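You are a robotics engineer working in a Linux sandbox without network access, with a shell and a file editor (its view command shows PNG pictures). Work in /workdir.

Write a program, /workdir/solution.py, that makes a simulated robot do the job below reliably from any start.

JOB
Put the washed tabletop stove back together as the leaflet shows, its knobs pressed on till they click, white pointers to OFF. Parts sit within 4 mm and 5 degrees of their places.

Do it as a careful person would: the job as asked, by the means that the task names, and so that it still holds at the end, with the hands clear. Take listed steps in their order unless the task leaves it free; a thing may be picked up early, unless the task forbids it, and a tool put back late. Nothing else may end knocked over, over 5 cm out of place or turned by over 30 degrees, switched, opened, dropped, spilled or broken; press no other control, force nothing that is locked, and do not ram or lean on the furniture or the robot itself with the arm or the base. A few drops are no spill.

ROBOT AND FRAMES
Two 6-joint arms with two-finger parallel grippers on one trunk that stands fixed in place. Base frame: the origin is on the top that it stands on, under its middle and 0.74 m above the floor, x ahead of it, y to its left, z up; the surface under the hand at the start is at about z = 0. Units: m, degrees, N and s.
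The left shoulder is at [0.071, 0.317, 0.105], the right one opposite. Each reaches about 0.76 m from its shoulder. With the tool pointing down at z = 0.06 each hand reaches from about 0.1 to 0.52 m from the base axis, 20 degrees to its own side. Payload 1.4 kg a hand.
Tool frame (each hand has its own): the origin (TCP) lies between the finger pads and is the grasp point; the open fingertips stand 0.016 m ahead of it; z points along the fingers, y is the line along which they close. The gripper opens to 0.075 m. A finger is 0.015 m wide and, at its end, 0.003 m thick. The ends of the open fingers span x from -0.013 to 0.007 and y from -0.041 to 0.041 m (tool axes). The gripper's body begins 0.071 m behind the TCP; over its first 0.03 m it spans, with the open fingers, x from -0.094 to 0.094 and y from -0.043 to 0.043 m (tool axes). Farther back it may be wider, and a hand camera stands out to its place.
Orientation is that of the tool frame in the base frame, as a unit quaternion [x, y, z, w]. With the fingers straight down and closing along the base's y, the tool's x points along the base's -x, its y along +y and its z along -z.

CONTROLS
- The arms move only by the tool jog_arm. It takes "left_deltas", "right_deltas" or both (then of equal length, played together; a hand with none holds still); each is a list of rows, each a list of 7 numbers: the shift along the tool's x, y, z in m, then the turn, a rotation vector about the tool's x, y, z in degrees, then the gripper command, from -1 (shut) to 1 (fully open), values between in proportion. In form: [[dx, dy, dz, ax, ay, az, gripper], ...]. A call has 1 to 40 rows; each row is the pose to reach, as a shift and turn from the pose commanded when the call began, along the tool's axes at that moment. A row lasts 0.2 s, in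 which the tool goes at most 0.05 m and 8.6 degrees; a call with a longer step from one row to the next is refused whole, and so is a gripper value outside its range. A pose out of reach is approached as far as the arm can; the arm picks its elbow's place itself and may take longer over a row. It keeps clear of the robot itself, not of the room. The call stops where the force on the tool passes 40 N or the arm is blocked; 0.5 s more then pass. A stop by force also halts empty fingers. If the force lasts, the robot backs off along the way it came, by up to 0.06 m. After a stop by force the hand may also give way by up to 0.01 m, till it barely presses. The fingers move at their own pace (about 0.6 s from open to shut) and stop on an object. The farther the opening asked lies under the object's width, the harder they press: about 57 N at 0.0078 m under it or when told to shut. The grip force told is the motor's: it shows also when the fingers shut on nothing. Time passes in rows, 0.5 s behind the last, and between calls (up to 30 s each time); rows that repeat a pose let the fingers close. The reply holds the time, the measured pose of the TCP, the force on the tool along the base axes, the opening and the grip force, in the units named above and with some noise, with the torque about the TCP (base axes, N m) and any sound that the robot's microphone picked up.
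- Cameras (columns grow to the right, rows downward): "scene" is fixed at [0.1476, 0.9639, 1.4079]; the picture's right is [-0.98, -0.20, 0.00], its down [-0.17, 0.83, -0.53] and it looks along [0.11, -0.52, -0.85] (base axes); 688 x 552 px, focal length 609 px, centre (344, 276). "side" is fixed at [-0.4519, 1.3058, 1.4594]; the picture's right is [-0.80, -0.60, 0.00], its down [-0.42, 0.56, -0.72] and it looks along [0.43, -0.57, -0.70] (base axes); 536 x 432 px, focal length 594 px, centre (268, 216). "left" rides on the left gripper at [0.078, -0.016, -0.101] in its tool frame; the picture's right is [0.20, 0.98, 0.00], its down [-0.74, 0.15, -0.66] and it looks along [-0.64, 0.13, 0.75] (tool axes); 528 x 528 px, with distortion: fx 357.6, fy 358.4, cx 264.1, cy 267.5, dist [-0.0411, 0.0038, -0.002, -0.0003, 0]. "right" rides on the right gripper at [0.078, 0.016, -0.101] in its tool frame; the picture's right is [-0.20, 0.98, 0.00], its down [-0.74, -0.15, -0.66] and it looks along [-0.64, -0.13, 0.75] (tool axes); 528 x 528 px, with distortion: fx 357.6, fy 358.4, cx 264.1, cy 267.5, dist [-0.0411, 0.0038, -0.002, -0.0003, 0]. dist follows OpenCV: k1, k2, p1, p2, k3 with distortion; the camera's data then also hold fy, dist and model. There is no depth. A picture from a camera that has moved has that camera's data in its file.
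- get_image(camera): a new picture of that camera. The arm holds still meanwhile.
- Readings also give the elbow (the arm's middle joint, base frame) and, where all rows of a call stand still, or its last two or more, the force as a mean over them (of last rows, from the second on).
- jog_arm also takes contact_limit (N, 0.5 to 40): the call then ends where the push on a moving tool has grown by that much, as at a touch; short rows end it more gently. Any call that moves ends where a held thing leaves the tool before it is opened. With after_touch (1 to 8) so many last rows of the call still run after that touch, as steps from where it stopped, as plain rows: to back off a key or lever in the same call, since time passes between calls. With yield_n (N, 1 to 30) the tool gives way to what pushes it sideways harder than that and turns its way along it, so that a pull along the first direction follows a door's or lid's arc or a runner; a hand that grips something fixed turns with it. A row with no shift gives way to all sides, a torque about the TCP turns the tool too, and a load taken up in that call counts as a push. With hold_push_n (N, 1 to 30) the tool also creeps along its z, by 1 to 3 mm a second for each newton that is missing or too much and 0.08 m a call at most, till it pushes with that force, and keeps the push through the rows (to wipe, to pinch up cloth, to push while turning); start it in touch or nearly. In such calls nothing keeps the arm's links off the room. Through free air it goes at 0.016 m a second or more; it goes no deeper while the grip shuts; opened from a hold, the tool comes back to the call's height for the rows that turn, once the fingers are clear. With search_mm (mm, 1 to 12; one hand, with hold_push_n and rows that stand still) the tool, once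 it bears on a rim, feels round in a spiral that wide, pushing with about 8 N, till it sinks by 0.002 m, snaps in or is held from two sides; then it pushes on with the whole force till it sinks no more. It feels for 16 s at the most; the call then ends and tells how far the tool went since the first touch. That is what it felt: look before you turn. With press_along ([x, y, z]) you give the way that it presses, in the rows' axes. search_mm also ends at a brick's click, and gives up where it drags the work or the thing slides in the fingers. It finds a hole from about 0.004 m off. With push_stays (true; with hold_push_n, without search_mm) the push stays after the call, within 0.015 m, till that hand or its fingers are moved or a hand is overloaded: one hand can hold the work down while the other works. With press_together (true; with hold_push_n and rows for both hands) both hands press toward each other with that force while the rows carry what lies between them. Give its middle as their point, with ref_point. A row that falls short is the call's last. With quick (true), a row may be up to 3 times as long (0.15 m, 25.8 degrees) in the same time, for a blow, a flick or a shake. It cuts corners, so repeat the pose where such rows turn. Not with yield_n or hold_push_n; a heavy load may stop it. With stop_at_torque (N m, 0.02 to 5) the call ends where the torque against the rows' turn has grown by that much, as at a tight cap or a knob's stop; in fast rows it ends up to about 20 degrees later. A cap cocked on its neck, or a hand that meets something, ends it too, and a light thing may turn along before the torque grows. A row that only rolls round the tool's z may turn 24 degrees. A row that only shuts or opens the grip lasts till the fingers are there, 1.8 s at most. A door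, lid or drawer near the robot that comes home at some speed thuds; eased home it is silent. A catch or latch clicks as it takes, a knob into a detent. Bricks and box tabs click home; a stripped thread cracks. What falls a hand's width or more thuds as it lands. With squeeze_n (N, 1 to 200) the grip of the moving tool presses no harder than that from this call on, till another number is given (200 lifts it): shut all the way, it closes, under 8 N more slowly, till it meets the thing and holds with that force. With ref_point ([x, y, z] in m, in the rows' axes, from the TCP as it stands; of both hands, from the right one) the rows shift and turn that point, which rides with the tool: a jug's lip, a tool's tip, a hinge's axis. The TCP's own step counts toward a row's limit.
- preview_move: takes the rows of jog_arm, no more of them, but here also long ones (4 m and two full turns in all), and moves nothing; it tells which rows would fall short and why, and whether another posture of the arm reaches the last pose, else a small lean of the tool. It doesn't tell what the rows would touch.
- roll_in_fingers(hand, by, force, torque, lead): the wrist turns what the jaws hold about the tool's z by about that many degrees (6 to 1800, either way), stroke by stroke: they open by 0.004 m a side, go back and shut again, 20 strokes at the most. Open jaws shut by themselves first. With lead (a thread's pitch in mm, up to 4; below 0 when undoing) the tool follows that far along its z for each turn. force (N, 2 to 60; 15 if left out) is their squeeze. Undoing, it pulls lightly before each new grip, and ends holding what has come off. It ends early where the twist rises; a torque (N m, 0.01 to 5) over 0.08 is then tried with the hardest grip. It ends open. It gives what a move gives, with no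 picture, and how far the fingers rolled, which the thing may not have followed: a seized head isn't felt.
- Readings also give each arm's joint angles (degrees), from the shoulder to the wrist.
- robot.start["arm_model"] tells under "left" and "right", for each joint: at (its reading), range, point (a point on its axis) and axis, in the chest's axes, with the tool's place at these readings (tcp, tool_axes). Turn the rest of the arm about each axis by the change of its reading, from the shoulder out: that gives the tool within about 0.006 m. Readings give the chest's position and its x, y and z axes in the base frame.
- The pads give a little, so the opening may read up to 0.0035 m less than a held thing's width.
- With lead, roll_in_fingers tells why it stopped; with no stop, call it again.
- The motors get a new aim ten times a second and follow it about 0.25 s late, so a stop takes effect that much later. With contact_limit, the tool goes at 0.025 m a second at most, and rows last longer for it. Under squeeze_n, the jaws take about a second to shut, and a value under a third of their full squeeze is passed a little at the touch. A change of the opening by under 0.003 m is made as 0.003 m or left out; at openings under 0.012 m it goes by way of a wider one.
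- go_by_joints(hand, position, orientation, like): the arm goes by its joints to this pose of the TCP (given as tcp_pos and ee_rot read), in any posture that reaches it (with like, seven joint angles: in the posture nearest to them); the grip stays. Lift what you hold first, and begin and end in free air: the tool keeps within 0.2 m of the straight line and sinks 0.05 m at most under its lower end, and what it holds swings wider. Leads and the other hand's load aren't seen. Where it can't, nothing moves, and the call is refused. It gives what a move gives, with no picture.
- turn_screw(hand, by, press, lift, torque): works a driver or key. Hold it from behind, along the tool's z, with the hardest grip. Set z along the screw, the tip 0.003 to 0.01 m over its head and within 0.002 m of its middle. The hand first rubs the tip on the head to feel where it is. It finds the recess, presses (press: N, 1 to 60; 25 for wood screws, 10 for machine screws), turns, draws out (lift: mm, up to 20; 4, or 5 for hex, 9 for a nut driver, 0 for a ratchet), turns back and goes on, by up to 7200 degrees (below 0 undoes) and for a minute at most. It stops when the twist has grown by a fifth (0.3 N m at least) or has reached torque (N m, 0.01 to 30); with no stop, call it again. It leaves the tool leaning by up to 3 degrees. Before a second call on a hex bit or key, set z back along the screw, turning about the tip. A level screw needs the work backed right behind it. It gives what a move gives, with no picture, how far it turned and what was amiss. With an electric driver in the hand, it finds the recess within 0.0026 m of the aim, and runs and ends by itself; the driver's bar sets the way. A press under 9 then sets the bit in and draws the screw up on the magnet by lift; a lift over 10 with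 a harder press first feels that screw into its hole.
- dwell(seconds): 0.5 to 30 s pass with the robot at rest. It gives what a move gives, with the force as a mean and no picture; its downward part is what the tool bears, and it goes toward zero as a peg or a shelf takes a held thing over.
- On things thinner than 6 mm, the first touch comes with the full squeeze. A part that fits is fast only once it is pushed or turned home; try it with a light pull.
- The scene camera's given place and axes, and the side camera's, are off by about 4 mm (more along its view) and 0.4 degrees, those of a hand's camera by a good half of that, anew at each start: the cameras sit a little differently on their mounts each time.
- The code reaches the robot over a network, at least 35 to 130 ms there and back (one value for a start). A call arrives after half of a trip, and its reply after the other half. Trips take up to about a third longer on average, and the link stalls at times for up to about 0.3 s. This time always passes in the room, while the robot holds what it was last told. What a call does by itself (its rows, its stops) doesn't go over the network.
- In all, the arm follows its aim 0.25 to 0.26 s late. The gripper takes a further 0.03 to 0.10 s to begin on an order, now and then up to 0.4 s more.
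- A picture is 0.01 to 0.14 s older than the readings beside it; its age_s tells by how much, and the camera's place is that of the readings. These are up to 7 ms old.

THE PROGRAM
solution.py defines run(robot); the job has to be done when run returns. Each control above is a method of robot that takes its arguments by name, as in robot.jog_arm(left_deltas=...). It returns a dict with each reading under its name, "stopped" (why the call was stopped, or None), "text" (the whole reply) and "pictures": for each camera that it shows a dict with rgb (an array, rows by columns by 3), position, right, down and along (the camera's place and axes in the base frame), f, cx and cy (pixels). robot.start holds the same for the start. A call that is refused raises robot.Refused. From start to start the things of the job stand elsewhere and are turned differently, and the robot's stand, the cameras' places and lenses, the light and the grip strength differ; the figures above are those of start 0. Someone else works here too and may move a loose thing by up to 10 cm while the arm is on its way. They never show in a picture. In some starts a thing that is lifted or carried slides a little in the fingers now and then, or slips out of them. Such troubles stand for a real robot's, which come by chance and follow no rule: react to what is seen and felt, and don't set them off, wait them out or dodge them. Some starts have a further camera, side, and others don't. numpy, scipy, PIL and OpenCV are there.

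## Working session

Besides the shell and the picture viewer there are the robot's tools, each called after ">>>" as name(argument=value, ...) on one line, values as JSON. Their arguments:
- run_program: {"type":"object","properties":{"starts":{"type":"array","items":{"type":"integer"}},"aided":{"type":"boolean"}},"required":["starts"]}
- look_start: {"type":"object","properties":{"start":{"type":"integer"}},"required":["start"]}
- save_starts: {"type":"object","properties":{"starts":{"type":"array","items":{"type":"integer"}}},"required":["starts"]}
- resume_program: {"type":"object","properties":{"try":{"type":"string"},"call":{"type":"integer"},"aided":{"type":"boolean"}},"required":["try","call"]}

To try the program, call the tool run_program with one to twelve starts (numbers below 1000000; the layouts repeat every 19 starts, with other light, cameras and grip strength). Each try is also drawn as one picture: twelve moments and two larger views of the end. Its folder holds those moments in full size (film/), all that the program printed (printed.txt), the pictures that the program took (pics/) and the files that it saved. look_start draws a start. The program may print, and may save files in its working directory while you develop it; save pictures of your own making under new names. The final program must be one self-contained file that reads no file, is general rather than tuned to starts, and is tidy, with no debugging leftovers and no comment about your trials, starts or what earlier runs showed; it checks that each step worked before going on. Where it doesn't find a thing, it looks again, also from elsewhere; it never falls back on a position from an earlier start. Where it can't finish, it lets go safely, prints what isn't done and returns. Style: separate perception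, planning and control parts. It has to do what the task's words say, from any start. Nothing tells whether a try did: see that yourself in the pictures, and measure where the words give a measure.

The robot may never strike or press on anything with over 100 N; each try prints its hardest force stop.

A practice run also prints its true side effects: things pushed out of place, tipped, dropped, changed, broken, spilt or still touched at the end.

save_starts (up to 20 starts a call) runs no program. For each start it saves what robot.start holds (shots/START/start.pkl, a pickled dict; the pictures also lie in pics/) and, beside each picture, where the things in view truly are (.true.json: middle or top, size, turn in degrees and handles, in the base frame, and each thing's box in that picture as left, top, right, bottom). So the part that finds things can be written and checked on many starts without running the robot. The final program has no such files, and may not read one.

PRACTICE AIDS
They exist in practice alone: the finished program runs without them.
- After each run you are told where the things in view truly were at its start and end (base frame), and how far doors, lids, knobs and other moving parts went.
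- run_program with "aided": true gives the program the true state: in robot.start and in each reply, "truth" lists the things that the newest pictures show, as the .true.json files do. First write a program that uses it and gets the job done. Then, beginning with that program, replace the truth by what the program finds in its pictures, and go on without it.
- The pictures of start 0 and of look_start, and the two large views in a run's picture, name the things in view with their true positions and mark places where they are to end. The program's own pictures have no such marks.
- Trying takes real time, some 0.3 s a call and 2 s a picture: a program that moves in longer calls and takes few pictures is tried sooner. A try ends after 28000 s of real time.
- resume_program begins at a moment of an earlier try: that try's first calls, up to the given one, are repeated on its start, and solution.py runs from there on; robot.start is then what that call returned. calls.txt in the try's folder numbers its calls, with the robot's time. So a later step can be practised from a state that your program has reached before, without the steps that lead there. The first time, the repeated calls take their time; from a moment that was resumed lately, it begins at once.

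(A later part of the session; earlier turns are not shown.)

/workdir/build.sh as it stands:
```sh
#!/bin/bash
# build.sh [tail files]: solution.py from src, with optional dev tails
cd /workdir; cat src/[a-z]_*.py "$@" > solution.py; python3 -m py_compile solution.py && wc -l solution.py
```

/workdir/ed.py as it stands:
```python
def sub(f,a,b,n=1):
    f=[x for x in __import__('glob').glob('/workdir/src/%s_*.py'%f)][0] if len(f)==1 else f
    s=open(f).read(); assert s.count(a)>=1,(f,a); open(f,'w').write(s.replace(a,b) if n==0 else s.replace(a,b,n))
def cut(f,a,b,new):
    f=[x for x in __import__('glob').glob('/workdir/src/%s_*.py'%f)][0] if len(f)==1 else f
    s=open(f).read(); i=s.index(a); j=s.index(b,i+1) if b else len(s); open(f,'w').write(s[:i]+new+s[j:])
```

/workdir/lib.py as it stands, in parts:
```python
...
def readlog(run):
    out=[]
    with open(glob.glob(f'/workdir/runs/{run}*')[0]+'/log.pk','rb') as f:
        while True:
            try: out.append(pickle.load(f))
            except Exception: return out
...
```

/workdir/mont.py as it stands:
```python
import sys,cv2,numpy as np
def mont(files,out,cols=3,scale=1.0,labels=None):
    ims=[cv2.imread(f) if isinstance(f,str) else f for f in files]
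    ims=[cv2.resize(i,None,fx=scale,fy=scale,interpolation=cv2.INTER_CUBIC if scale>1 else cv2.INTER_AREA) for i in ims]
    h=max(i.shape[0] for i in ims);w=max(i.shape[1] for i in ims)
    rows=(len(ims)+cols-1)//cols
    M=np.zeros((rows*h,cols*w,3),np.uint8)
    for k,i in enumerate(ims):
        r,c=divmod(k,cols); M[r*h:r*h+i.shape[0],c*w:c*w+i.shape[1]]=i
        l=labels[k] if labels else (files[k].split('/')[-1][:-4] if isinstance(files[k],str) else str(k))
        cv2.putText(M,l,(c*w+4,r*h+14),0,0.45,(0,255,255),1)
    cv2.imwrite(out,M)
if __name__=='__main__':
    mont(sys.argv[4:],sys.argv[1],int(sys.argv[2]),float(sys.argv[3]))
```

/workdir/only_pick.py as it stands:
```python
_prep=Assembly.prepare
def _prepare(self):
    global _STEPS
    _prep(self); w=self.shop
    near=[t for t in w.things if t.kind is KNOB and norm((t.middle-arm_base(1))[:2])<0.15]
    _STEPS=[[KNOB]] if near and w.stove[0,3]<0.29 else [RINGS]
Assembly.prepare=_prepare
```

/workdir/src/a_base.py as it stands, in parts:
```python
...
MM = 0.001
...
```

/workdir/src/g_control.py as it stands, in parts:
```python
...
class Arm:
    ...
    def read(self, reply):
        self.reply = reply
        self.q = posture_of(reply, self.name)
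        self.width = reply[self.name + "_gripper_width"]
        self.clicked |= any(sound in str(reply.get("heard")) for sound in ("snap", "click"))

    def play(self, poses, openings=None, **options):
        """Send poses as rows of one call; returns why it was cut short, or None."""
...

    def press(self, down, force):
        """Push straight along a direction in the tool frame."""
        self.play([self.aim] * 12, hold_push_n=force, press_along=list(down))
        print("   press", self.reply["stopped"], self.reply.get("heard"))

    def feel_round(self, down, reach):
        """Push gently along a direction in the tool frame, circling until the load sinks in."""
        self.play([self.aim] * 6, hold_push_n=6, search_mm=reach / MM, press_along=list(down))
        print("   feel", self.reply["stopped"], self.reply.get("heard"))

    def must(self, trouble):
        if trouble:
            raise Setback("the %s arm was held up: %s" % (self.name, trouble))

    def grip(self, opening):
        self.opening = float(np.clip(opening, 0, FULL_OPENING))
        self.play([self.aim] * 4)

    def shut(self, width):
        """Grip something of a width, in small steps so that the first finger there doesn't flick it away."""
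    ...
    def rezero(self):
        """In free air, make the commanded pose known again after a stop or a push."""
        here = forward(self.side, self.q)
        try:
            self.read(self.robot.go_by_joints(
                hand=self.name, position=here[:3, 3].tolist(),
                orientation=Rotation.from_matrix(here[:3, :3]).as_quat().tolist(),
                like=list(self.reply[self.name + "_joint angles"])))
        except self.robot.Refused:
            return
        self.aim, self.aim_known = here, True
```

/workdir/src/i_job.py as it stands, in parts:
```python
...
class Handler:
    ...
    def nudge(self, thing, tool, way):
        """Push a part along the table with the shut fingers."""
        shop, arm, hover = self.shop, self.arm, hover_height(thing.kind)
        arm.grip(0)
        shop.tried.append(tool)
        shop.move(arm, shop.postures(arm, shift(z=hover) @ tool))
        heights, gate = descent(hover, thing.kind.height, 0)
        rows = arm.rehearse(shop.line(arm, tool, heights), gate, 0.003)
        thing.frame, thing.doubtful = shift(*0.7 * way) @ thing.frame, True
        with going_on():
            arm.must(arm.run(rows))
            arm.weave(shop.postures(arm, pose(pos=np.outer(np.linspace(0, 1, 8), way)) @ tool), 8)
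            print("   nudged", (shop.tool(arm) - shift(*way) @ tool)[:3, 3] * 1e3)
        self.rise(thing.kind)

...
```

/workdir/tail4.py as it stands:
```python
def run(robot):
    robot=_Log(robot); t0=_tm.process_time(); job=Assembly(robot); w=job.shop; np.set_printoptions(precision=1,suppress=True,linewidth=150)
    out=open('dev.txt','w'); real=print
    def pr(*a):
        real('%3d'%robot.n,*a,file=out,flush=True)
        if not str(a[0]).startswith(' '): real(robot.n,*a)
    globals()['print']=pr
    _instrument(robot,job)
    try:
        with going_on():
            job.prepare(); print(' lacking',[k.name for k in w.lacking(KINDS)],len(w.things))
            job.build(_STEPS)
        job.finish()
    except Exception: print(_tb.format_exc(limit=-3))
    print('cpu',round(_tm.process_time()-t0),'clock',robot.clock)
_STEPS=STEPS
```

View /workdir/v/a.png

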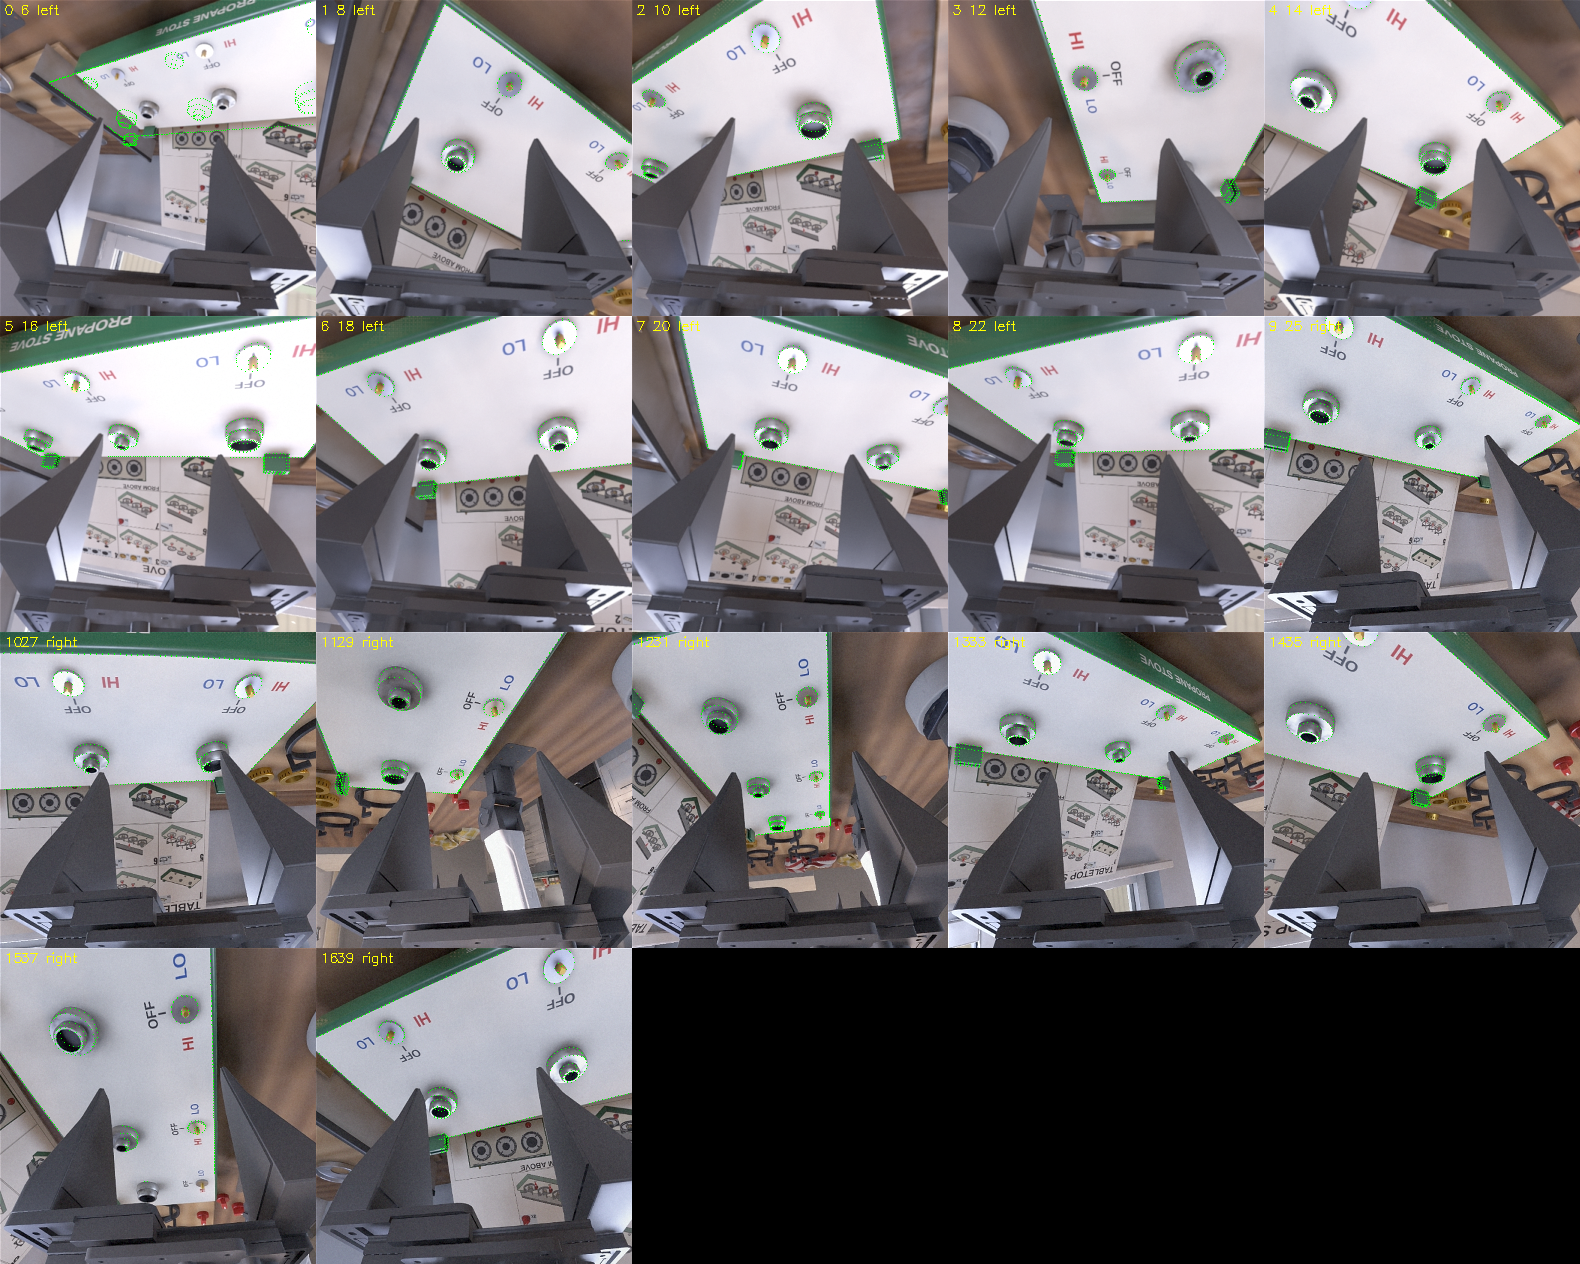

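```bash
cd /workdir; cat > t.py <<'E'
import glob,re,numpy as np,collections
n=collections.Counter()
for f in sorted(glob.glob('runs/01[56]*/dev.txt')+glob.glob('runs/02[04]*/dev.txt')):
    L=open(f).read().split('\n'); cur=''
    for i,l in enumerate(L):
        if ' > ' in l: cur=l.strip()[:60]; n[cur.split()[2:4][-1] if 'knob' not in cur else 'knob']+=1
        if '   feel' in l:
            j=i+1
            print(f[5:-8],cur,'|',L[i-1].split('down')[-1] if 'down' in L[i-1] else L[i-2].split('down')[-1],'->',L[j].split('down')[-1],'|',' '.join(x.strip()[:28] for x in L[j+1:j+3]))
print(n)
E
python3 t.py | sed 's/  */ /g' | cut -c1-210
```

```text
016_start58 196 > drip bowl 1 right final cost 4.2 lean 21 | [ 4.2 -8.9 12. -2.9 -1. -0. ] -> [ 2.8 -9.1 13.8 -6.9 -5.9 2.2] | 225 hold 0.69 [-0.5 0.2 234 down [ 4.9 -11.4 12
016_start58 196 > drip bowl 1 right final cost 4.2 lean 21 | [ 4.9 -11.4 12.2 -2.6 -1.1 -0.1] -> [ 3.6 -12. 12.8 -4.1 -2.6 0.7] | 239 hold 0.67 [ 0.2 -0.8 246 down [ 3.9 -10.6 12
016_start58 196 > drip bowl 1 right final cost 4.2 lean 21 | [ 3.9 -10.6 12.1 -2.6 -1. 0.2] -> [ 5.7 -9.4 12.2 -7.5 -3.7 0.5] | 251 hold 0.66 [-0.1 0.8 260 down [ 4.2 -11.6 12
016_start58 196 > drip bowl 1 right final cost 4.2 lean 21 | [ 4.2 -11.6 12.6 -3.2 -1. 0.1] -> [ 2.6 -9.8 14. -6.8 -4.3 1.3] | 265 hold 0.66 [ 0.2 0.1 274 down [ 1.1 0.3 0.2 
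016_start61 466 > knob 2 left final cost 2.2 lean 12 | [ 2.4 -0.5 8.9 -0.3 -1.2 -0.2] -> [ 2.9 -0.9 8.7 -2.2 -3.7 0.5] | 490 hold 0.87 [-0. 0.1 490 seat [ 0.3 0.3 -0. ]
016_start61 466 > knob 2 left final cost 2.2 lean 12 | [ 1.1 0.7 9.1 -0.2 -1.5 0. ] -> [ 0.3 -0.5 8.8 -2.1 -6. 1.8] | 502 hold 0.89 [ 0.1 -0.1 502 seat [ 0.5 0.3 -0.1]
016_start61 466 > knob 2 left final cost 2.2 lean 12 | [ 1.4 1.1 8.9 0.2 -1.7 -0.3] -> [-0.2 -0.8 8.6 -0.2 -5.6 1.3] | 516 hold 0.87 [-0.4 -0.1 516 seat [-0.1 0. -0. ]
016_start61 466 > knob 2 left final cost 2.2 lean 12 | [ 1.7 1.6 9.3 -0.2 -1.5 0. ] -> [ 0.3 0. 9. -0.4 -6.1 1.6] | 530 hold 0.86 [ 0.2 0.2 541 Setback: the knob doesn'
016_start61 577 > knob 1 left final cost 0.4 lean 8 | [-1.1 0.2 9.5 -0.2 -0.2 -0. ] -> [ 0.3 0. 2.1 1. 0.3 -0.5] | 591 press None snap 595 rests 0.82 [ 2.1 0.7
016_start62 75 > drip bowl 0 right final cost 2.0 lean 8 | [-0.2 1. 9.7 -1.1 -0. -0. ] -> [ 0.9 -1.2 -1.5 -5. -0.7 0.3] | 103 rests 0.77 [-0.1 -0.3 108 under 0.78 [-4.2 2.5
016_start62 221 > medium flame ring 0 right final cost 1.1 lean 0 | [ 0.1 -0.1 10.4 0.5 -0.2 -0.2] -> [-1.3 -0.1 2.1 0.9 1.3 -0.9] | 242 rests 0.9 [-1.2 -1.1 242 Setback: no small flame 
016_start67 551 > knob 1 left final cost 0.2 lean 0 | [-1. 0.9 9.4 -0.3 -0.1 0.2] -> [-0.8 0.6 9.2 -1.2 0.9 -0.3] | 574 hold 0.82 [-0.2 0.2 574 seat [-0.4 -0.4 -0.1]
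016_start68 238 > large flame ring 0 left final cost 0.2 lean 0 | [ 0.7 0.1 10.3 0.1 -0.5 0.3] -> [ 0.2 -1.2 1.2 -0.2 0. -0.1] | 260 rests 0.89 [-0.5 -0.1 266 under 0.77 [-0.2 -0.3
016_start72 132 > drip bowl 0 right final cost 5.4 lean 30 | [ 5.1 -1.4 12.5 -0.7 -1.3 -0.3] -> [ 6. -2. 13. -5.5 -7.2 -1.1] | 155 hold 0.68 [ 0.2 -1. 164 down [ 9.8 -2.7 12.1 
016_start72 132 > drip bowl 0 right final cost 5.4 lean 30 | [ 9.8 -2.7 12.1 -0.8 -2.5 -0. ] -> [ 8.6 -3.3 14.2 -6.4 -7.5 -3.3] | 169 hold 0.66 [ 0.7 -0.2 178 down [11.5 -3.8 12.1 
016_start72 132 > drip bowl 0 right final cost 5.4 lean 30 | [11.5 -3.8 12.1 -1.1 -2.8 -0.2] -> [ 9.5 -4.4 11.9 -3. -8.1 -0.6] | 183 hold 0.66 [-0.7 -0.4 192 down [10.4 -3.3 12.1 
016_start72 132 > drip bowl 0 right final cost 5.4 lean 30 | [10.4 -3.3 12.1 -0.8 -2.6 0.1] -> [ 5.8 -1.9 15.1 -5.3 -8.6 -1.3] | 194 Setback: the drip bowl d 198 hold 0.55 [-0.6 1.9 
016_start72 240 > drip bowl 0 right final cost 5.4 lean 30 | [ 9.9 4.1 11.9 1. -2.7 -0. ] -> [ 9.1 3.8 13.3 -0.1 -8.6 -2.2] | 263 hold 0.69 [-0. -0. 272 down [11.8 3.5 12.2 
016_start72 240 > drip bowl 0 right final cost 5.4 lean 30 | [11.8 3.5 12.2 0.8 -3.1 -0.3] -> [13.6 1.9 10.6 3. -6.2 0.2] | 277 hold 0.67 [ 0.2 0.1 286 down [11.9 5.3 12.2 
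016_start72 240 > drip bowl 0 right final cost 5.4 lean 30 | [11.9 5.3 12.2 0.9 -3.1 -0.3] -> [10.6 2.6 12.1 2.5 -7.6 -1.2] | 291 hold 0.65 [ 0.3 -0.7 300 down [11. 4.5 12.9 
016_start72 240 > drip bowl 0 right final cost 5.4 lean 30 | [11. 4.5 12.9 0.9 -2.9 0. ] -> [ 5.9 2.9 15.4 1.1 -10.9 -2.3] | 302 Setback: the drip bowl d 305 hold 0.59 [ 0.7 0.1 
016_start72 349 > drip bowl 0 right stop cost 5.4 lean 8 | [ 0.4 1. 13. 0.6 -1.2 -0. ] -> [ 1. 0.2 15. 3.8 -4. 0.4] | 374 hold 0.68 [-0.6 0.2 383 down [ 0.2 1.2 12.9 
016_start72 349 > drip bowl 0 right stop cost 5.4 lean 8 | [ 0.2 1.2 12.9 0.7 -1.2 -0.1] -> [ 2.8 0.1 13.6 2.8 -2.7 0. ] | 388 hold 0.69 [-0.1 -0.1 397 down [-0.3 0.2 13.4 
016_start72 349 > drip bowl 0 right stop cost 5.4 lean 8 | [-0.3 0.2 13.4 1.3 -1.2 -0.1] -> [ 2.7 -0. 13.4 2.6 -1.4 0.2] | 402 hold 0.68 [ 0.1 -0. 411 down [ 0.7 0.4 13.1 
016_start72 349 > drip bowl 0 right stop cost 5.4 lean 8 | [ 0.7 0.4 13.1 0.7 -1.1 0.2] -> [ 3.1 -1.6 15.3 4.1 -2.2 0.4] | 416 hold 0.64 [-0.3 -0.6 425 down [-0. 0.5 -1. 
016_start74 138 > drip bowl 2 right final cost 1.8 lean 0 | [ 0.4 0.5 9.1 -0. -0.5 0.2] -> [ 0.1 -1.9 8.8 -0.6 -0. -0.7] | 166 hold 0.69 [-0.1 -0.4 175 down [-0.1 -0.3 9.6 
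016_start74 138 > drip bowl 2 right final cost 1.8 lean 0 | [-0.1 -0.3 9.6 -0.2 -0.1 0. ] -> [-0.3 -3.1 8.8 0.2 0.8 -0.1] | 180 hold 0.7 [ 0.4 0.3 185 down [-1. -0.7 10.9 
016_start74 138 > drip bowl 2 right final cost 1.8 lean 0 | [-1. -0.7 10.9 -0.2 -0.5 -0. ] -> [-2.3 -3.6 10.1 1.4 -0.1 -0.5] | 190 hold 0.69 [ 0.6 -0. 201 Setback: the drip bowl c
020_start133 100 > drip bowl 0 left final cost 3.0 lean 8 | [-0.4 -1.3 9.5 -0.4 0.4 0.1] -> [-0.6 -2. 9.7 -1.3 0.9 -0.2] | 127 hold 0.73 [ 0.4 -0.1 127 seat [ 0.1 -0.7 -0. ]
020_start133 343 > small flame cover 0 right final cost 1.8 lean 24 | [ 1.5 0.1 4.7 -0.2 -1.3 0.1] -> [ 1.7 -1.1 -1.3 -1.3 -5. 0.1] | 372 rests 0.85 [ 0.5 -1.9 377 under 0.75 [ 0.3 -0.3
020_start133 646 > knob 1 left final cost 0.1 lean 0 | [-1.4 -0.3 9.3 -0.2 -0. 0.1] -> [-0.9 1. 9.4 -1.6 0.5 -0.5] | 669 hold 0.81 [ 0.2 -0.1 669 seat [ 0.2 -0.4 0.3]
020_start133 711 > knob 0 left final cost 0.3 lean 0 | [ 0.5 1.3 8.7 0.2 -0.3 -0. ] -> [ 0.6 1. 8.6 -0.4 0.7 -0.1] | 740 hold 0.84 [-0.1 -0.1 740 seat [-0.1 -0.7 0.3]
020_start133 711 > knob 0 left final cost 0.3 lean 0 | [-0. 0.8 9. -0.2 -0.2 0. ] -> [ 0.3 -0.3 1.6 0.2 -0.1 -0.1] | 751 press None snap 755 rests 0.85 [ 0.5 0.6
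020_start136 283 > small flame ring 0 right final cost 1.1 lean 0 | [-0.4 -0.9 9.3 0.2 -0.4 -0. ] -> [-0.1 -1.1 8.9 0.2 -0.5 -0.5] | 306 hold 0.9 [ 0.3 0.2 306 seat [ 0.2 -0.6 0.3]
020_start136 283 > small flame ring 0 right final cost 1.1 lean 0 | [ 0.2 0.1 9.5 0.3 -0.5 0.2] -> [ 0.8 -0.4 9.2 0.3 0.7 -0.5] | 320 hold 0.91 [ 0.2 0.2 320 seat [ 0.3 -0.3 0.2]
020_start136 490 > medium flame cover 0 right final cost 0.1 lean 0 | [-0.5 -0.5 4.2 -0.4 -0.1 0. ] -> [-0.1 -0.9 -1.2 -0.7 1. 0. ] | 513 rests 0.73 [-0.5 -0.2 518 under 0.72 [-0.4 0.9
020_start138 265 > small flame ring 0 right final cost 1.1 lean 0 | [ 0.5 1.1 9.2 0.9 -0.2 0.2] -> [-1.6 -0.8 1.3 1.2 1.3 -0. ] | 286 rests 0.85 [-0.4 -0.9 292 under 0.86 [-0. -0.4
020_start138 480 > pot support 0 left final cost 0.6 lean 10 | [-2.8 4.8 15.5 1.6 1.1 -0.1] -> [-3.5 3.2 15.9 1.4 1.3 0. ] | 505 hold 0.77 [ 0.2 0.3 505 seat [ 0.2 -1.1 0.3]
020_start138 480 > pot support 0 left final cost 0.6 lean 10 | [-2.8 4.9 15.5 1.8 1.1 0.1] -> [-2.7 5.3 15.5 1.1 1.2 0.3] | 519 hold 0.74 [-0. -0.1 519 seat [ 0.5 -0.3 0.3]
020_start138 480 > pot support 0 left final cost 0.6 lean 10 | [-2.1 4.8 15.5 1.7 1.4 -0.1] -> [-0.9 7.6 16.1 0.1 2.5 0.7] | 533 hold 0.76 [ 0.1 -0.3 533 seat [ 0.9 -0. 0.1]
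020_start138 480 > pot support 0 left final cost 0.6 lean 10 | [ 7.2 1.9 13.5 1.4 -0.4 -0.5] -> [ 5. 2.5 11.9 -0.8 0.8 -0.6] | 544 Setback: the pot support 548 hold 0.78 [-0. 0.2 
020_start138 566 > pot support 0 left final cost 0.9 lean 0 | [-1.7 -1.7 7.8 -0.1 0.2 -0.1] -> [-2. -1.4 4.5 0.5 0.1 -0.4] | 587 rests 0.71 [-3.4 -0.8 590 rests 0.74 [-4.7 -0.7
020_start140 98 > drip bowl 0 left final cost 3.3 lean 8 | [-0.2 -1.2 9.9 -1. 0.2 0. ] -> [ 0.4 -1.8 9.9 -2.6 0.4 -0.6] | 125 hold 0.69 [ 0.1 0.2 125 seat [ 0.3 -0.8 -0.1]
020_start141 92 > drip bowl 0 left final cost 3.2 lean 0 | [-0.5 -0.4 10.4 -0.4 0.2 -0.2] -> [-0.3 -1.6 10. 0. -0.1 0. ] | 113 hold 0.63 [ 0.3 -0.2 113 seat [-0.6 -0.3 -0.3]
020_start141 685 > knob 1 left final cost 0.5 lean 0 | [-0.6 0.9 9.6 -0.1 -0.3 -0. ] -> [-0.5 -0.2 2. -0.5 0.1 -0.6] | 704 press None snap 708 rests 0.77 [ 0.1 -0. 
020_start143 186 > medium flame ring 0 left final cost 0.8 lean 16 | [ 0.3 1.1 11.2 -0.1 -1. -0. ] -> [ 1.1 3.9 10.9 -0. -4.6 -0.7] | 211 hold 0.93 [-0.1 0.4 211 seat [-0.5 0.3 -0.2]
020_start143 458 > small flame cover 0 right final cost 1.8 lean 24 | [ 0.5 0.3 5.8 -0.2 -0.5 -0.2] -> [ 2.9 3.2 4.3 -1.5 -8.8 -0.8] | 481 hold 0.91 [-0.2 -0. 481 seat [ 0.3 -0.8 0. ]
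020_start143 761 > knob 1 left final cost 0.5 lean 0 | [-0. 0.8 9.1 -0.4 -0.1 0.1] -> [-0.6 -0.3 1.7 -0.1 -0.1 0.3] | 784 press None snap 788 rests 0.84 [-0.3 -0.6
020_start144 284 > large flame cover 0 left final cost 2.0 lean 0 | [ 0.3 0.3 4.2 -0.4 -0.5 -0.2] -> [0.6 0.3 3.2 0.6 0.6 0.1] | 307 hold 0.85 [-0.1 -0. 307 seat [-0.8 -1.1 -0.6]
020_start148 284 > large flame cover 0 left final cost 2.0 lean 0 | [ 0.1 0.8 4. -0.2 -0.2 0.1] -> [0.5 0.8 3.2 0.1 0.6 0.1] | 311 hold 0.84 [ 0.2 -0.1 311 seat [-0.7 -0.2 -0. ]
020_start70 685 > knob 0 left final cost 0.2 lean 0 | [-0.9 0.3 8.4 -0.1 0.1 0.2] -> [-0.8 0.4 8.3 -0.4 0.8 0. ] | 704 hold 0.79 [-0. 0.1 704 seat [-0.4 -1.1 0.6]
024_start153 92 > medium flame ring 0 right final cost 1.2 lean 0 | [-0.1 -0.8 10. 0.5 -0.3 -0. ] -> [-0.8 0.3 1.6 0.8 1.5 0.1] | 114 rests 0.89 [ 0.3 -0.7 120 under 0.82 [-0.1 -0.1
024_start157 96 > medium flame ring 0 right final cost 1.1 lean 0 | [ 0.2 0.2 9.9 0.1 -0.4 0.1] -> [-2.4 1.8 1.1 0.5 -0.6 -0. ] | 118 rests 0.91 [-1.5 0.7 122 nudge 15.631548804593
024_start158 101 > knob 1 left final cost 1.4 lean 12 | [ 1.3 0.1 9.4 -0.3 -1. 0.4] -> [ 3.2 0.9 9.6 -1.8 -4.9 0. ] | 122 hold 0.82 [ 0.1 -0. 122 seat [ 2.8 -1.5 1. ]
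024_start158 101 > knob 1 left final cost 1.4 lean 12 | [ 0.5 1.1 8.7 0.1 -0.7 0.1] -> [ 2.1 0.8 9.2 -1.5 -2.3 0.1] | 136 hold 0.81 [-0.1 -0. 136 seat [ 2.7 -1.7 1. ]
024_start158 101 > knob 1 left final cost 1.4 lean 12 | [ 1. 0.2 8.6 -0.7 -1.1 0.1] -> [-0.8 -0.9 1.8 0.4 -5.8 1.2] | 147 press None None 148 press None None
024_start158 101 > knob 1 left final cost 1.4 lean 12 | [ 0.7 1.2 8. -0.1 -0.8 -0. ] -> [-3. 0.1 3.8 -1. -4.5 0.8] | 163 press None None 164 press None None
024_start176 176 > small flame ring 0 right final cost 1.2 lean 0 | [-0.2 -0.6 10.2 0.2 -0.6 -0.1] -> [-0.3 -0.9 9.7 0.9 0.1 -0.4] | 202 hold 0.9 [ 0.1 -0.2 - 202 seat [-0.8 0.7 0.4]
024_start176 220 > large flame ring 0 left final cost 0.8 lean 16 | [ 3.6 -2.4 10.2 -0.3 -1.3 0.2] -> [ 3.7 -0.5 9.3 -0.3 -0.5 -0.1] | 244 hold 0.94 [-0.1 0.3 244 seat [ 0.1 -0.2 0.2]
Counter({'flame': 164, 'bowl': 91, 'knob': 67, 'support': 61, 'guard': 24})
```

```bash
cd /workdir; cat > t.py <<'E'
from lib import *
for r in sorted(os.listdir('runs')):
  if r[:3] in('020','024'):
    L=[e for e in readlog(r) if e[0] not in('note','refused')]
    for n,e in enumerate(L):
        if e[2].get('stopped') and 'limit' in e[2]['stopped']:
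            h='left' if 'left_deltas' in e[1] else 'right'
            for k in (n-1,n,n+1):
                d=L[k][2]
                if h+'_tcp_pos' in d: print(r,k,d[h+'_tcp_pos'],d[h+'_ft_force'],d[h+'_gripper_width'],str(d['stopped'])[:100],{a:b for a,b in L[k][1].items() if 'deltas' not in a and a!='press_along'})
E
export OMP_NUM_THREADS=1; time python3 t.py | cut -c1-250 | head -40
```

```text
024_start185 93 [0.1825, -0.153, 0.0942] [0.3, 0.0, 19.8] 0.029 None {'hold_push_n': 22}
024_start185 94 [0.1791, -0.1576, 0.0822] [0.0, 0.6, 0.8] 0.0509 stopped in row 1 (left hand): the force on the tool passed its limit at 40 N (the readings are from  {}
024_start185 95 [0.1799, -0.1546, 0.1245] [-2.1, 4.1, -2.2] 0.051 None {}
real	0m3.268s
user	0m2.411s
sys	0m0.805s
```

```bash
cd /workdir; cat > t.py <<'E'
from lib import *
for r in sorted(os.listdir('runs')):
  if r[:3] in('020','024'):
    L=[e for e in readlog(r) if e[0] not in('note','refused')]
    for n,e in enumerate(L):
        if e[1].get('hold_push_n',0)>20:
            h='left' if 'left_deltas' in e[1] else 'right'; z=[round(L[k][2][h+'_tcp_pos'][2]*1e3,1) for k in (n-1,n,n+1,n+2) if h+'_tcp_pos' in L[k][2]]
            print(r,n,z,[L[k][2][h+'_ft_force'][2] for k in (n-1,n,n+1)],L[n+1][2][h+'_gripper_width'],e[2]['text'][:60].replace('\n',' ') if 0 else '')
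print(e and [x for x in L if x[1].get('hold_push_n',0)>20][0][2]['text'])
E
export OMP_NUM_THREADS=1; time python3 t.py | cut -c1-250 | tail -48
```

```text
020_start141 676 [88.1, 84.8, 85.2, 86.7] [6.5, 21.3, 19.6] 0.033 
020_start141 704 [89.0, 86.1, 84.4, 99.7] [0.0, 22.0, 18.8] 0.0329 
020_start141 732 [86.7, 84.5, 84.4, 103.8] [5.8, 23.4, 24.0] 0.0328 
020_start143 752 [87.3, 83.9, 83.9, 86.0] [8.1, 19.8, 17.7] 0.0329 
020_start143 784 [87.4, 84.6, 85.5, 101.1] [1.0, 22.5, 21.7] 0.0329 
020_start143 812 [87.7, 85.6, 85.1, 104.3] [7.2, 22.7, 22.2] 0.0328 
020_start144 559 [97.7, 95.0, 97.6, 90.2] [7.5, 20.6, 1.0] 0.0329 
020_start144 581 [90.9, 88.8, 88.9, 103.6] [6.4, 22.1, 20.7] 0.0329 
020_start144 608 [87.6, 85.2, 85.9, 102.8] [5.3, 22.3, 22.8] 0.0327 
020_start147 527 [88.8, 86.9, 87.3, 102.4] [8.2, 22.2, 22.4] 0.0327 
020_start147 557 [93.9, 91.9, 92.0, 102.4] [7.4, 22.7, 19.2] 0.033 
020_start70 624 [90.4, 87.8, 90.1, 90.2] [6.1, 20.4, 0.0] 0.033 
020_start70 655 [87.0, 85.0, 87.5, 102.8] [7.6, 22.9, 2.1] 0.033 
020_start70 714 [85.9, 83.9, 85.6, 101.7] [7.1, 23.2, 1.1] 0.033 
024_start158 92 [88.0, 84.6, 85.0, 87.0] [6.4, 19.9, 18.7] 0.0332 
024_start158 147 [88.6, 84.5, 82.1, 89.3] [1.0, 22.1, 31.2] 0.0111 
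024_start158 148 [84.5, 82.1, 89.3, 88.8] [22.1, 31.2, -1.1] 0.0111 
024_start158 163 [90.4, 82.9, 81.0, 86.8] [4.0, 22.1, 31.1] 0.0111 
024_start158 164 [82.9, 81.0, 86.8, 88.5] [22.1, 31.1, -2.0] 0.0111 
024_start158 205 [87.8, 85.5, 84.9, 101.4] [6.3, 23.0, 20.3] 0.033 
024_start158 234 [88.1, 84.9, 85.1, 102.7] [7.0, 25.7, 21.6] 0.0326 
024_start166 121 [89.6, 87.2, 87.8, 105.5] [8.5, 23.2, 22.1] 0.0328 
024_start166 152 [92.6, 90.5, 76.0, 85.6] [5.5, 20.6, 11.4] 0.0508 
024_start185 93 [97.3, 94.2, 82.2, 124.5] [4.9, 19.8, 0.8] 0.0509 
024_start185 123 [92.6, 90.6, 91.9, 103.2] [7.6, 21.9, 21.0] 0.0329 
clock: 250.9
left_tcp_pos: [0.1825, -0.153, 0.0942]
left_ee_rot: [0.718, 0.667, -0.121, 0.157]
left_ft_force: [0.3, 0.0, 19.8]
left_mean force: [1.83, -4.47, 14.48]
left_wrist_torque: [0.66, 0.42, -0.07]
left_gripper_width: 0.029
left_grip_force: 56.7
left_joint angles: [75.3, 32.8, 0.0, 69.6, 54.9, 86.4, -18.2]
left_elbow: [0.102, 0.1421, 0.327]
right_tcp_pos: [0.1223, -0.5378, 0.2003]
right_ee_rot: [0.601, 0.787, -0.086, 0.106]
right_ft_force: [0.0, 0.3, 0.6]
right_mean force: [0.12, 0.34, -0.18]
right_wrist_torque: [0.02, -0.01, 0.03]
right_gripper_width: 0.075
right_grip_force: 0.1
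right_joint angles: [-75.1, -8.0, 0.0, 94.0, 78.3, 90.3, -0.4]
right_elbow: [0.0563, -0.284, 0.3661]
left joints allow a turn about the tool's z of: [100.0, -140.0]
chest position: [-0.0, 0.0001, 0.1048]
chest axes: [[1.0, 0.0, 0.0001], [0.0, 1.0, -0.0001], [-0.0001, 0.0001, 1.0]]
heard: snap
real	0m2.219s
user	0m1.873s
sys	0m0.341s
```

```bash
cd /workdir; cat > t.py <<'E'
from lib import *
for r,n in (('020_start144',559),('020_start70',624),('020_start70',655),('020_start141',676)):
    L=[e for e in readlog(r) if e[0] not in('note','refused')]
    for k in range(n-1,n+7):
        nm,kw,d=L[k]; h='left'
        if h+'_tcp_pos' in d:
            rows=np.array(kw.get(h+'_deltas',[[0]*7]))
            print(r,k,nm,len(rows),rows[-1,:3]*1e3,np.array(d[h+'_tcp_pos'])*1e3,d[h+'_ft_force'],d[h+'_gripper_width'],d['clock'],str(d['stopped'])[:50],[l for l in d['text'].split('\n') if ':' not in l or len(l)>120][:2])
    print()
E
export OMP_NUM_THREADS=1; time python3 t.py | cut -c1-330
```

```text
020_start144 558 jog_arm 16 [15.3   1.58 65.59] [232.4 -68.1  97.7] [2.4, -4.8, 7.5] 0.0109 1312.7 None []
020_start144 559 jog_arm 12 [0. 0. 0.] [231.9 -67.7  95. ] [1.3, -1.5, 20.6] 0.0109 1315.6 None []
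020_start144 560 jog_arm 4 [0. 0. 0.] [232.5 -67.1  97.6] [1.2, -1.1, 1.0] 0.0329 1317.0 None ["left hand out of reach, approached as far as the arm can: row 1 (row 1: the arm can't take that pose from this posture; short by 0.0 m and 3.0 degrees)"]
020_start144 561 jog_arm 9 [ -8.06  -2.79 -37.44] [233.8 -67.6  90.2] [-1.6, 5.5, -1.8] 0.033 1319.4 None []
020_start144 562 jog_arm 4 [0. 0. 0.] [234.  -67.6  89.9] [-1.0, 0.8, 0.5] 0.0749 1321.1 None []
020_start144 564 go_by_joints 1 [0. 0. 0.] [233.9 -67.6  90.1] [-0.6, -0.7, 0.9] 0.0749 1323.1 None []
020_start144 565 jog_arm 28 [  0.55 723.08 -93.25] [199.7 657.6 104.7] [-1.1, -2.3, 0.0] 0.0749 1331.7 None []

020_start70 623 jog_arm 16 [16.73 -9.48 61.18] [242.9 -16.9  90.4] [2.7, -2.9, 6.1] 0.011 1401.8 None []
020_start70 624 jog_arm 12 [0. 0. 0.] [242.9 -16.8  87.8] [3.6, -2.3, 20.4] 0.011 1404.7 None []
020_start70 625 jog_arm 4 [0. 0. 0.] [244.1 -15.8  90.1] [-0.1, 0.0, 0.0] 0.033 1407.1 None []
020_start70 626 jog_arm 9 [ -3.4    0.41 -40.81] [244.2 -16.3  90.2] [-2.5, 3.6, -1.9] 0.033 1409.5 None []
020_start70 627 jog_arm 4 [0. 0. 0.] [243.7 -15.9  90.4] [-1.8, 3.4, -1.0] 0.0747 1411.2 None []
020_start70 629 go_by_joints 1 [0. 0. 0.] [244.2 -16.2  90.5] [0.3, -0.2, 0.7] 0.0747 1419.1 None []
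020_start70 630 jog_arm 27 [126.4  601.95 -51.81] [146.3 589.4 121.4] [-0.4, -1.9, -0.7] 0.0747 1425.2 None []

020_start70 654 jog_arm 16 [ 12.04 -11.64  54.43] [248.1 132.8  87. ] [2.8, -1.6, 7.6] 0.011 1487.9 None []
020_start70 655 jog_arm 12 [0. 0. 0.] [247.6 132.4  85. ] [3.9, -0.3, 22.9] 0.011 1490.8 None []
020_start70 656 jog_arm 4 [0. 0. 0.] [248.5 127.4  87.5] [0.8, -0.6, 2.1] 0.033 1492.8 None []
020_start70 657 jog_arm 9 [ -2.98  -5.31 -47.66] [246.2 128.9 102.8] [-4.1, 1.9, -2.1] 0.033 1495.2 None []
020_start70 658 jog_arm 4 [0. 0. 0.] [246.  128.4 103.1] [0.1, -0.4, 0.0] 0.075 1496.7 None []
020_start70 660 go_by_joints 1 [0. 0. 0.] [245.9 128.2 103. ] [0.4, 0.3, -0.4] 0.075 1503.7 None []
020_start70 661 jog_arm 18 [119.43 407.81 -45.44] [138.8 540.7 122.9] [0.9, -0.5, 0.9] 0.075 1508.0 None []

020_start141 675 jog_arm 16 [12.17 -6.57 64.47] [238.5 -38.2  88.1] [1.9, -3.4, 6.5] 0.0109 1509.7 None []
020_start141 676 jog_arm 12 [0. 0. 0.] [238.4 -37.3  84.8] [1.6, -1.5, 21.3] 0.0111 1512.6 None []
020_start141 677 jog_arm 4 [0. 0. 0.] [239.  -46.9  85.2] [1.3, -0.8, 19.6] 0.033 1514.2 None []
020_start141 678 jog_arm 9 [ -7.97  -7.08 -37.41] [240.2 -47.2  86.7] [-0.9, 1.8, 2.1] 0.033 1516.5 None []
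020_start141 679 jog_arm 4 [0. 0. 0.] [240.7 -51.3  85.1] [0.5, 0.1, 1.5] 0.075 1518.1 None []
020_start141 681 go_by_joints 1 [0. 0. 0.] [241.  -51.4  85.3] [-1.8, 2.5, -1.1] 0.075 1519.9 None []
020_start141 682 jog_arm 24 [128.69 546.72 -41.68] [134.5 501.6 114.4] [1.6, -0.1, 0.9] 0.075 1526.4 None []

real	0m0.745s
user	0m0.674s
sys	0m0.072s
```

```bash
cd /workdir; cat > e1.py <<'E'
from ed import *
cut('g','    def press(self, down, force):','    def must(self','''    def press(self, down, force):
        """Push straight along a direction in the tool frame, then ease off."""
        self.play([self.aim] * 12, hold_push_n=force, press_along=list(down))
        print("   press", self.reply["stopped"], self.reply.get("heard"))
        self.rezero()

    def feel_round(self, down, reach):
        """Push gently along a direction in the tool frame, circling until the load sinks in; then ease off."""
        self.play([self.aim] * 6, hold_push_n=6, search_mm=reach / MM, press_along=list(down))
        print("   feel", self.reply["stopped"], self.reply.get("heard"))
        self.rezero()

''')
sub('g','"""In free air, make the commanded pose known again after a stop or a push."""','"""Command the pose that the arm has. That ends a push, and makes the command known again after a stop."""')
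sub('g','''        self.play([self.aim] * 4)

    def shut''','''        if self.play([self.aim] * 4):
            self.play([self.aim] * 4)

    def shut''')
sub('i','way)) @ tool), 8)','way)) @ tool), 3)')
E
python3 e1.py; ./build.sh dev.py tail4.py only_pick.py
```

```text
2787 solution.py
```

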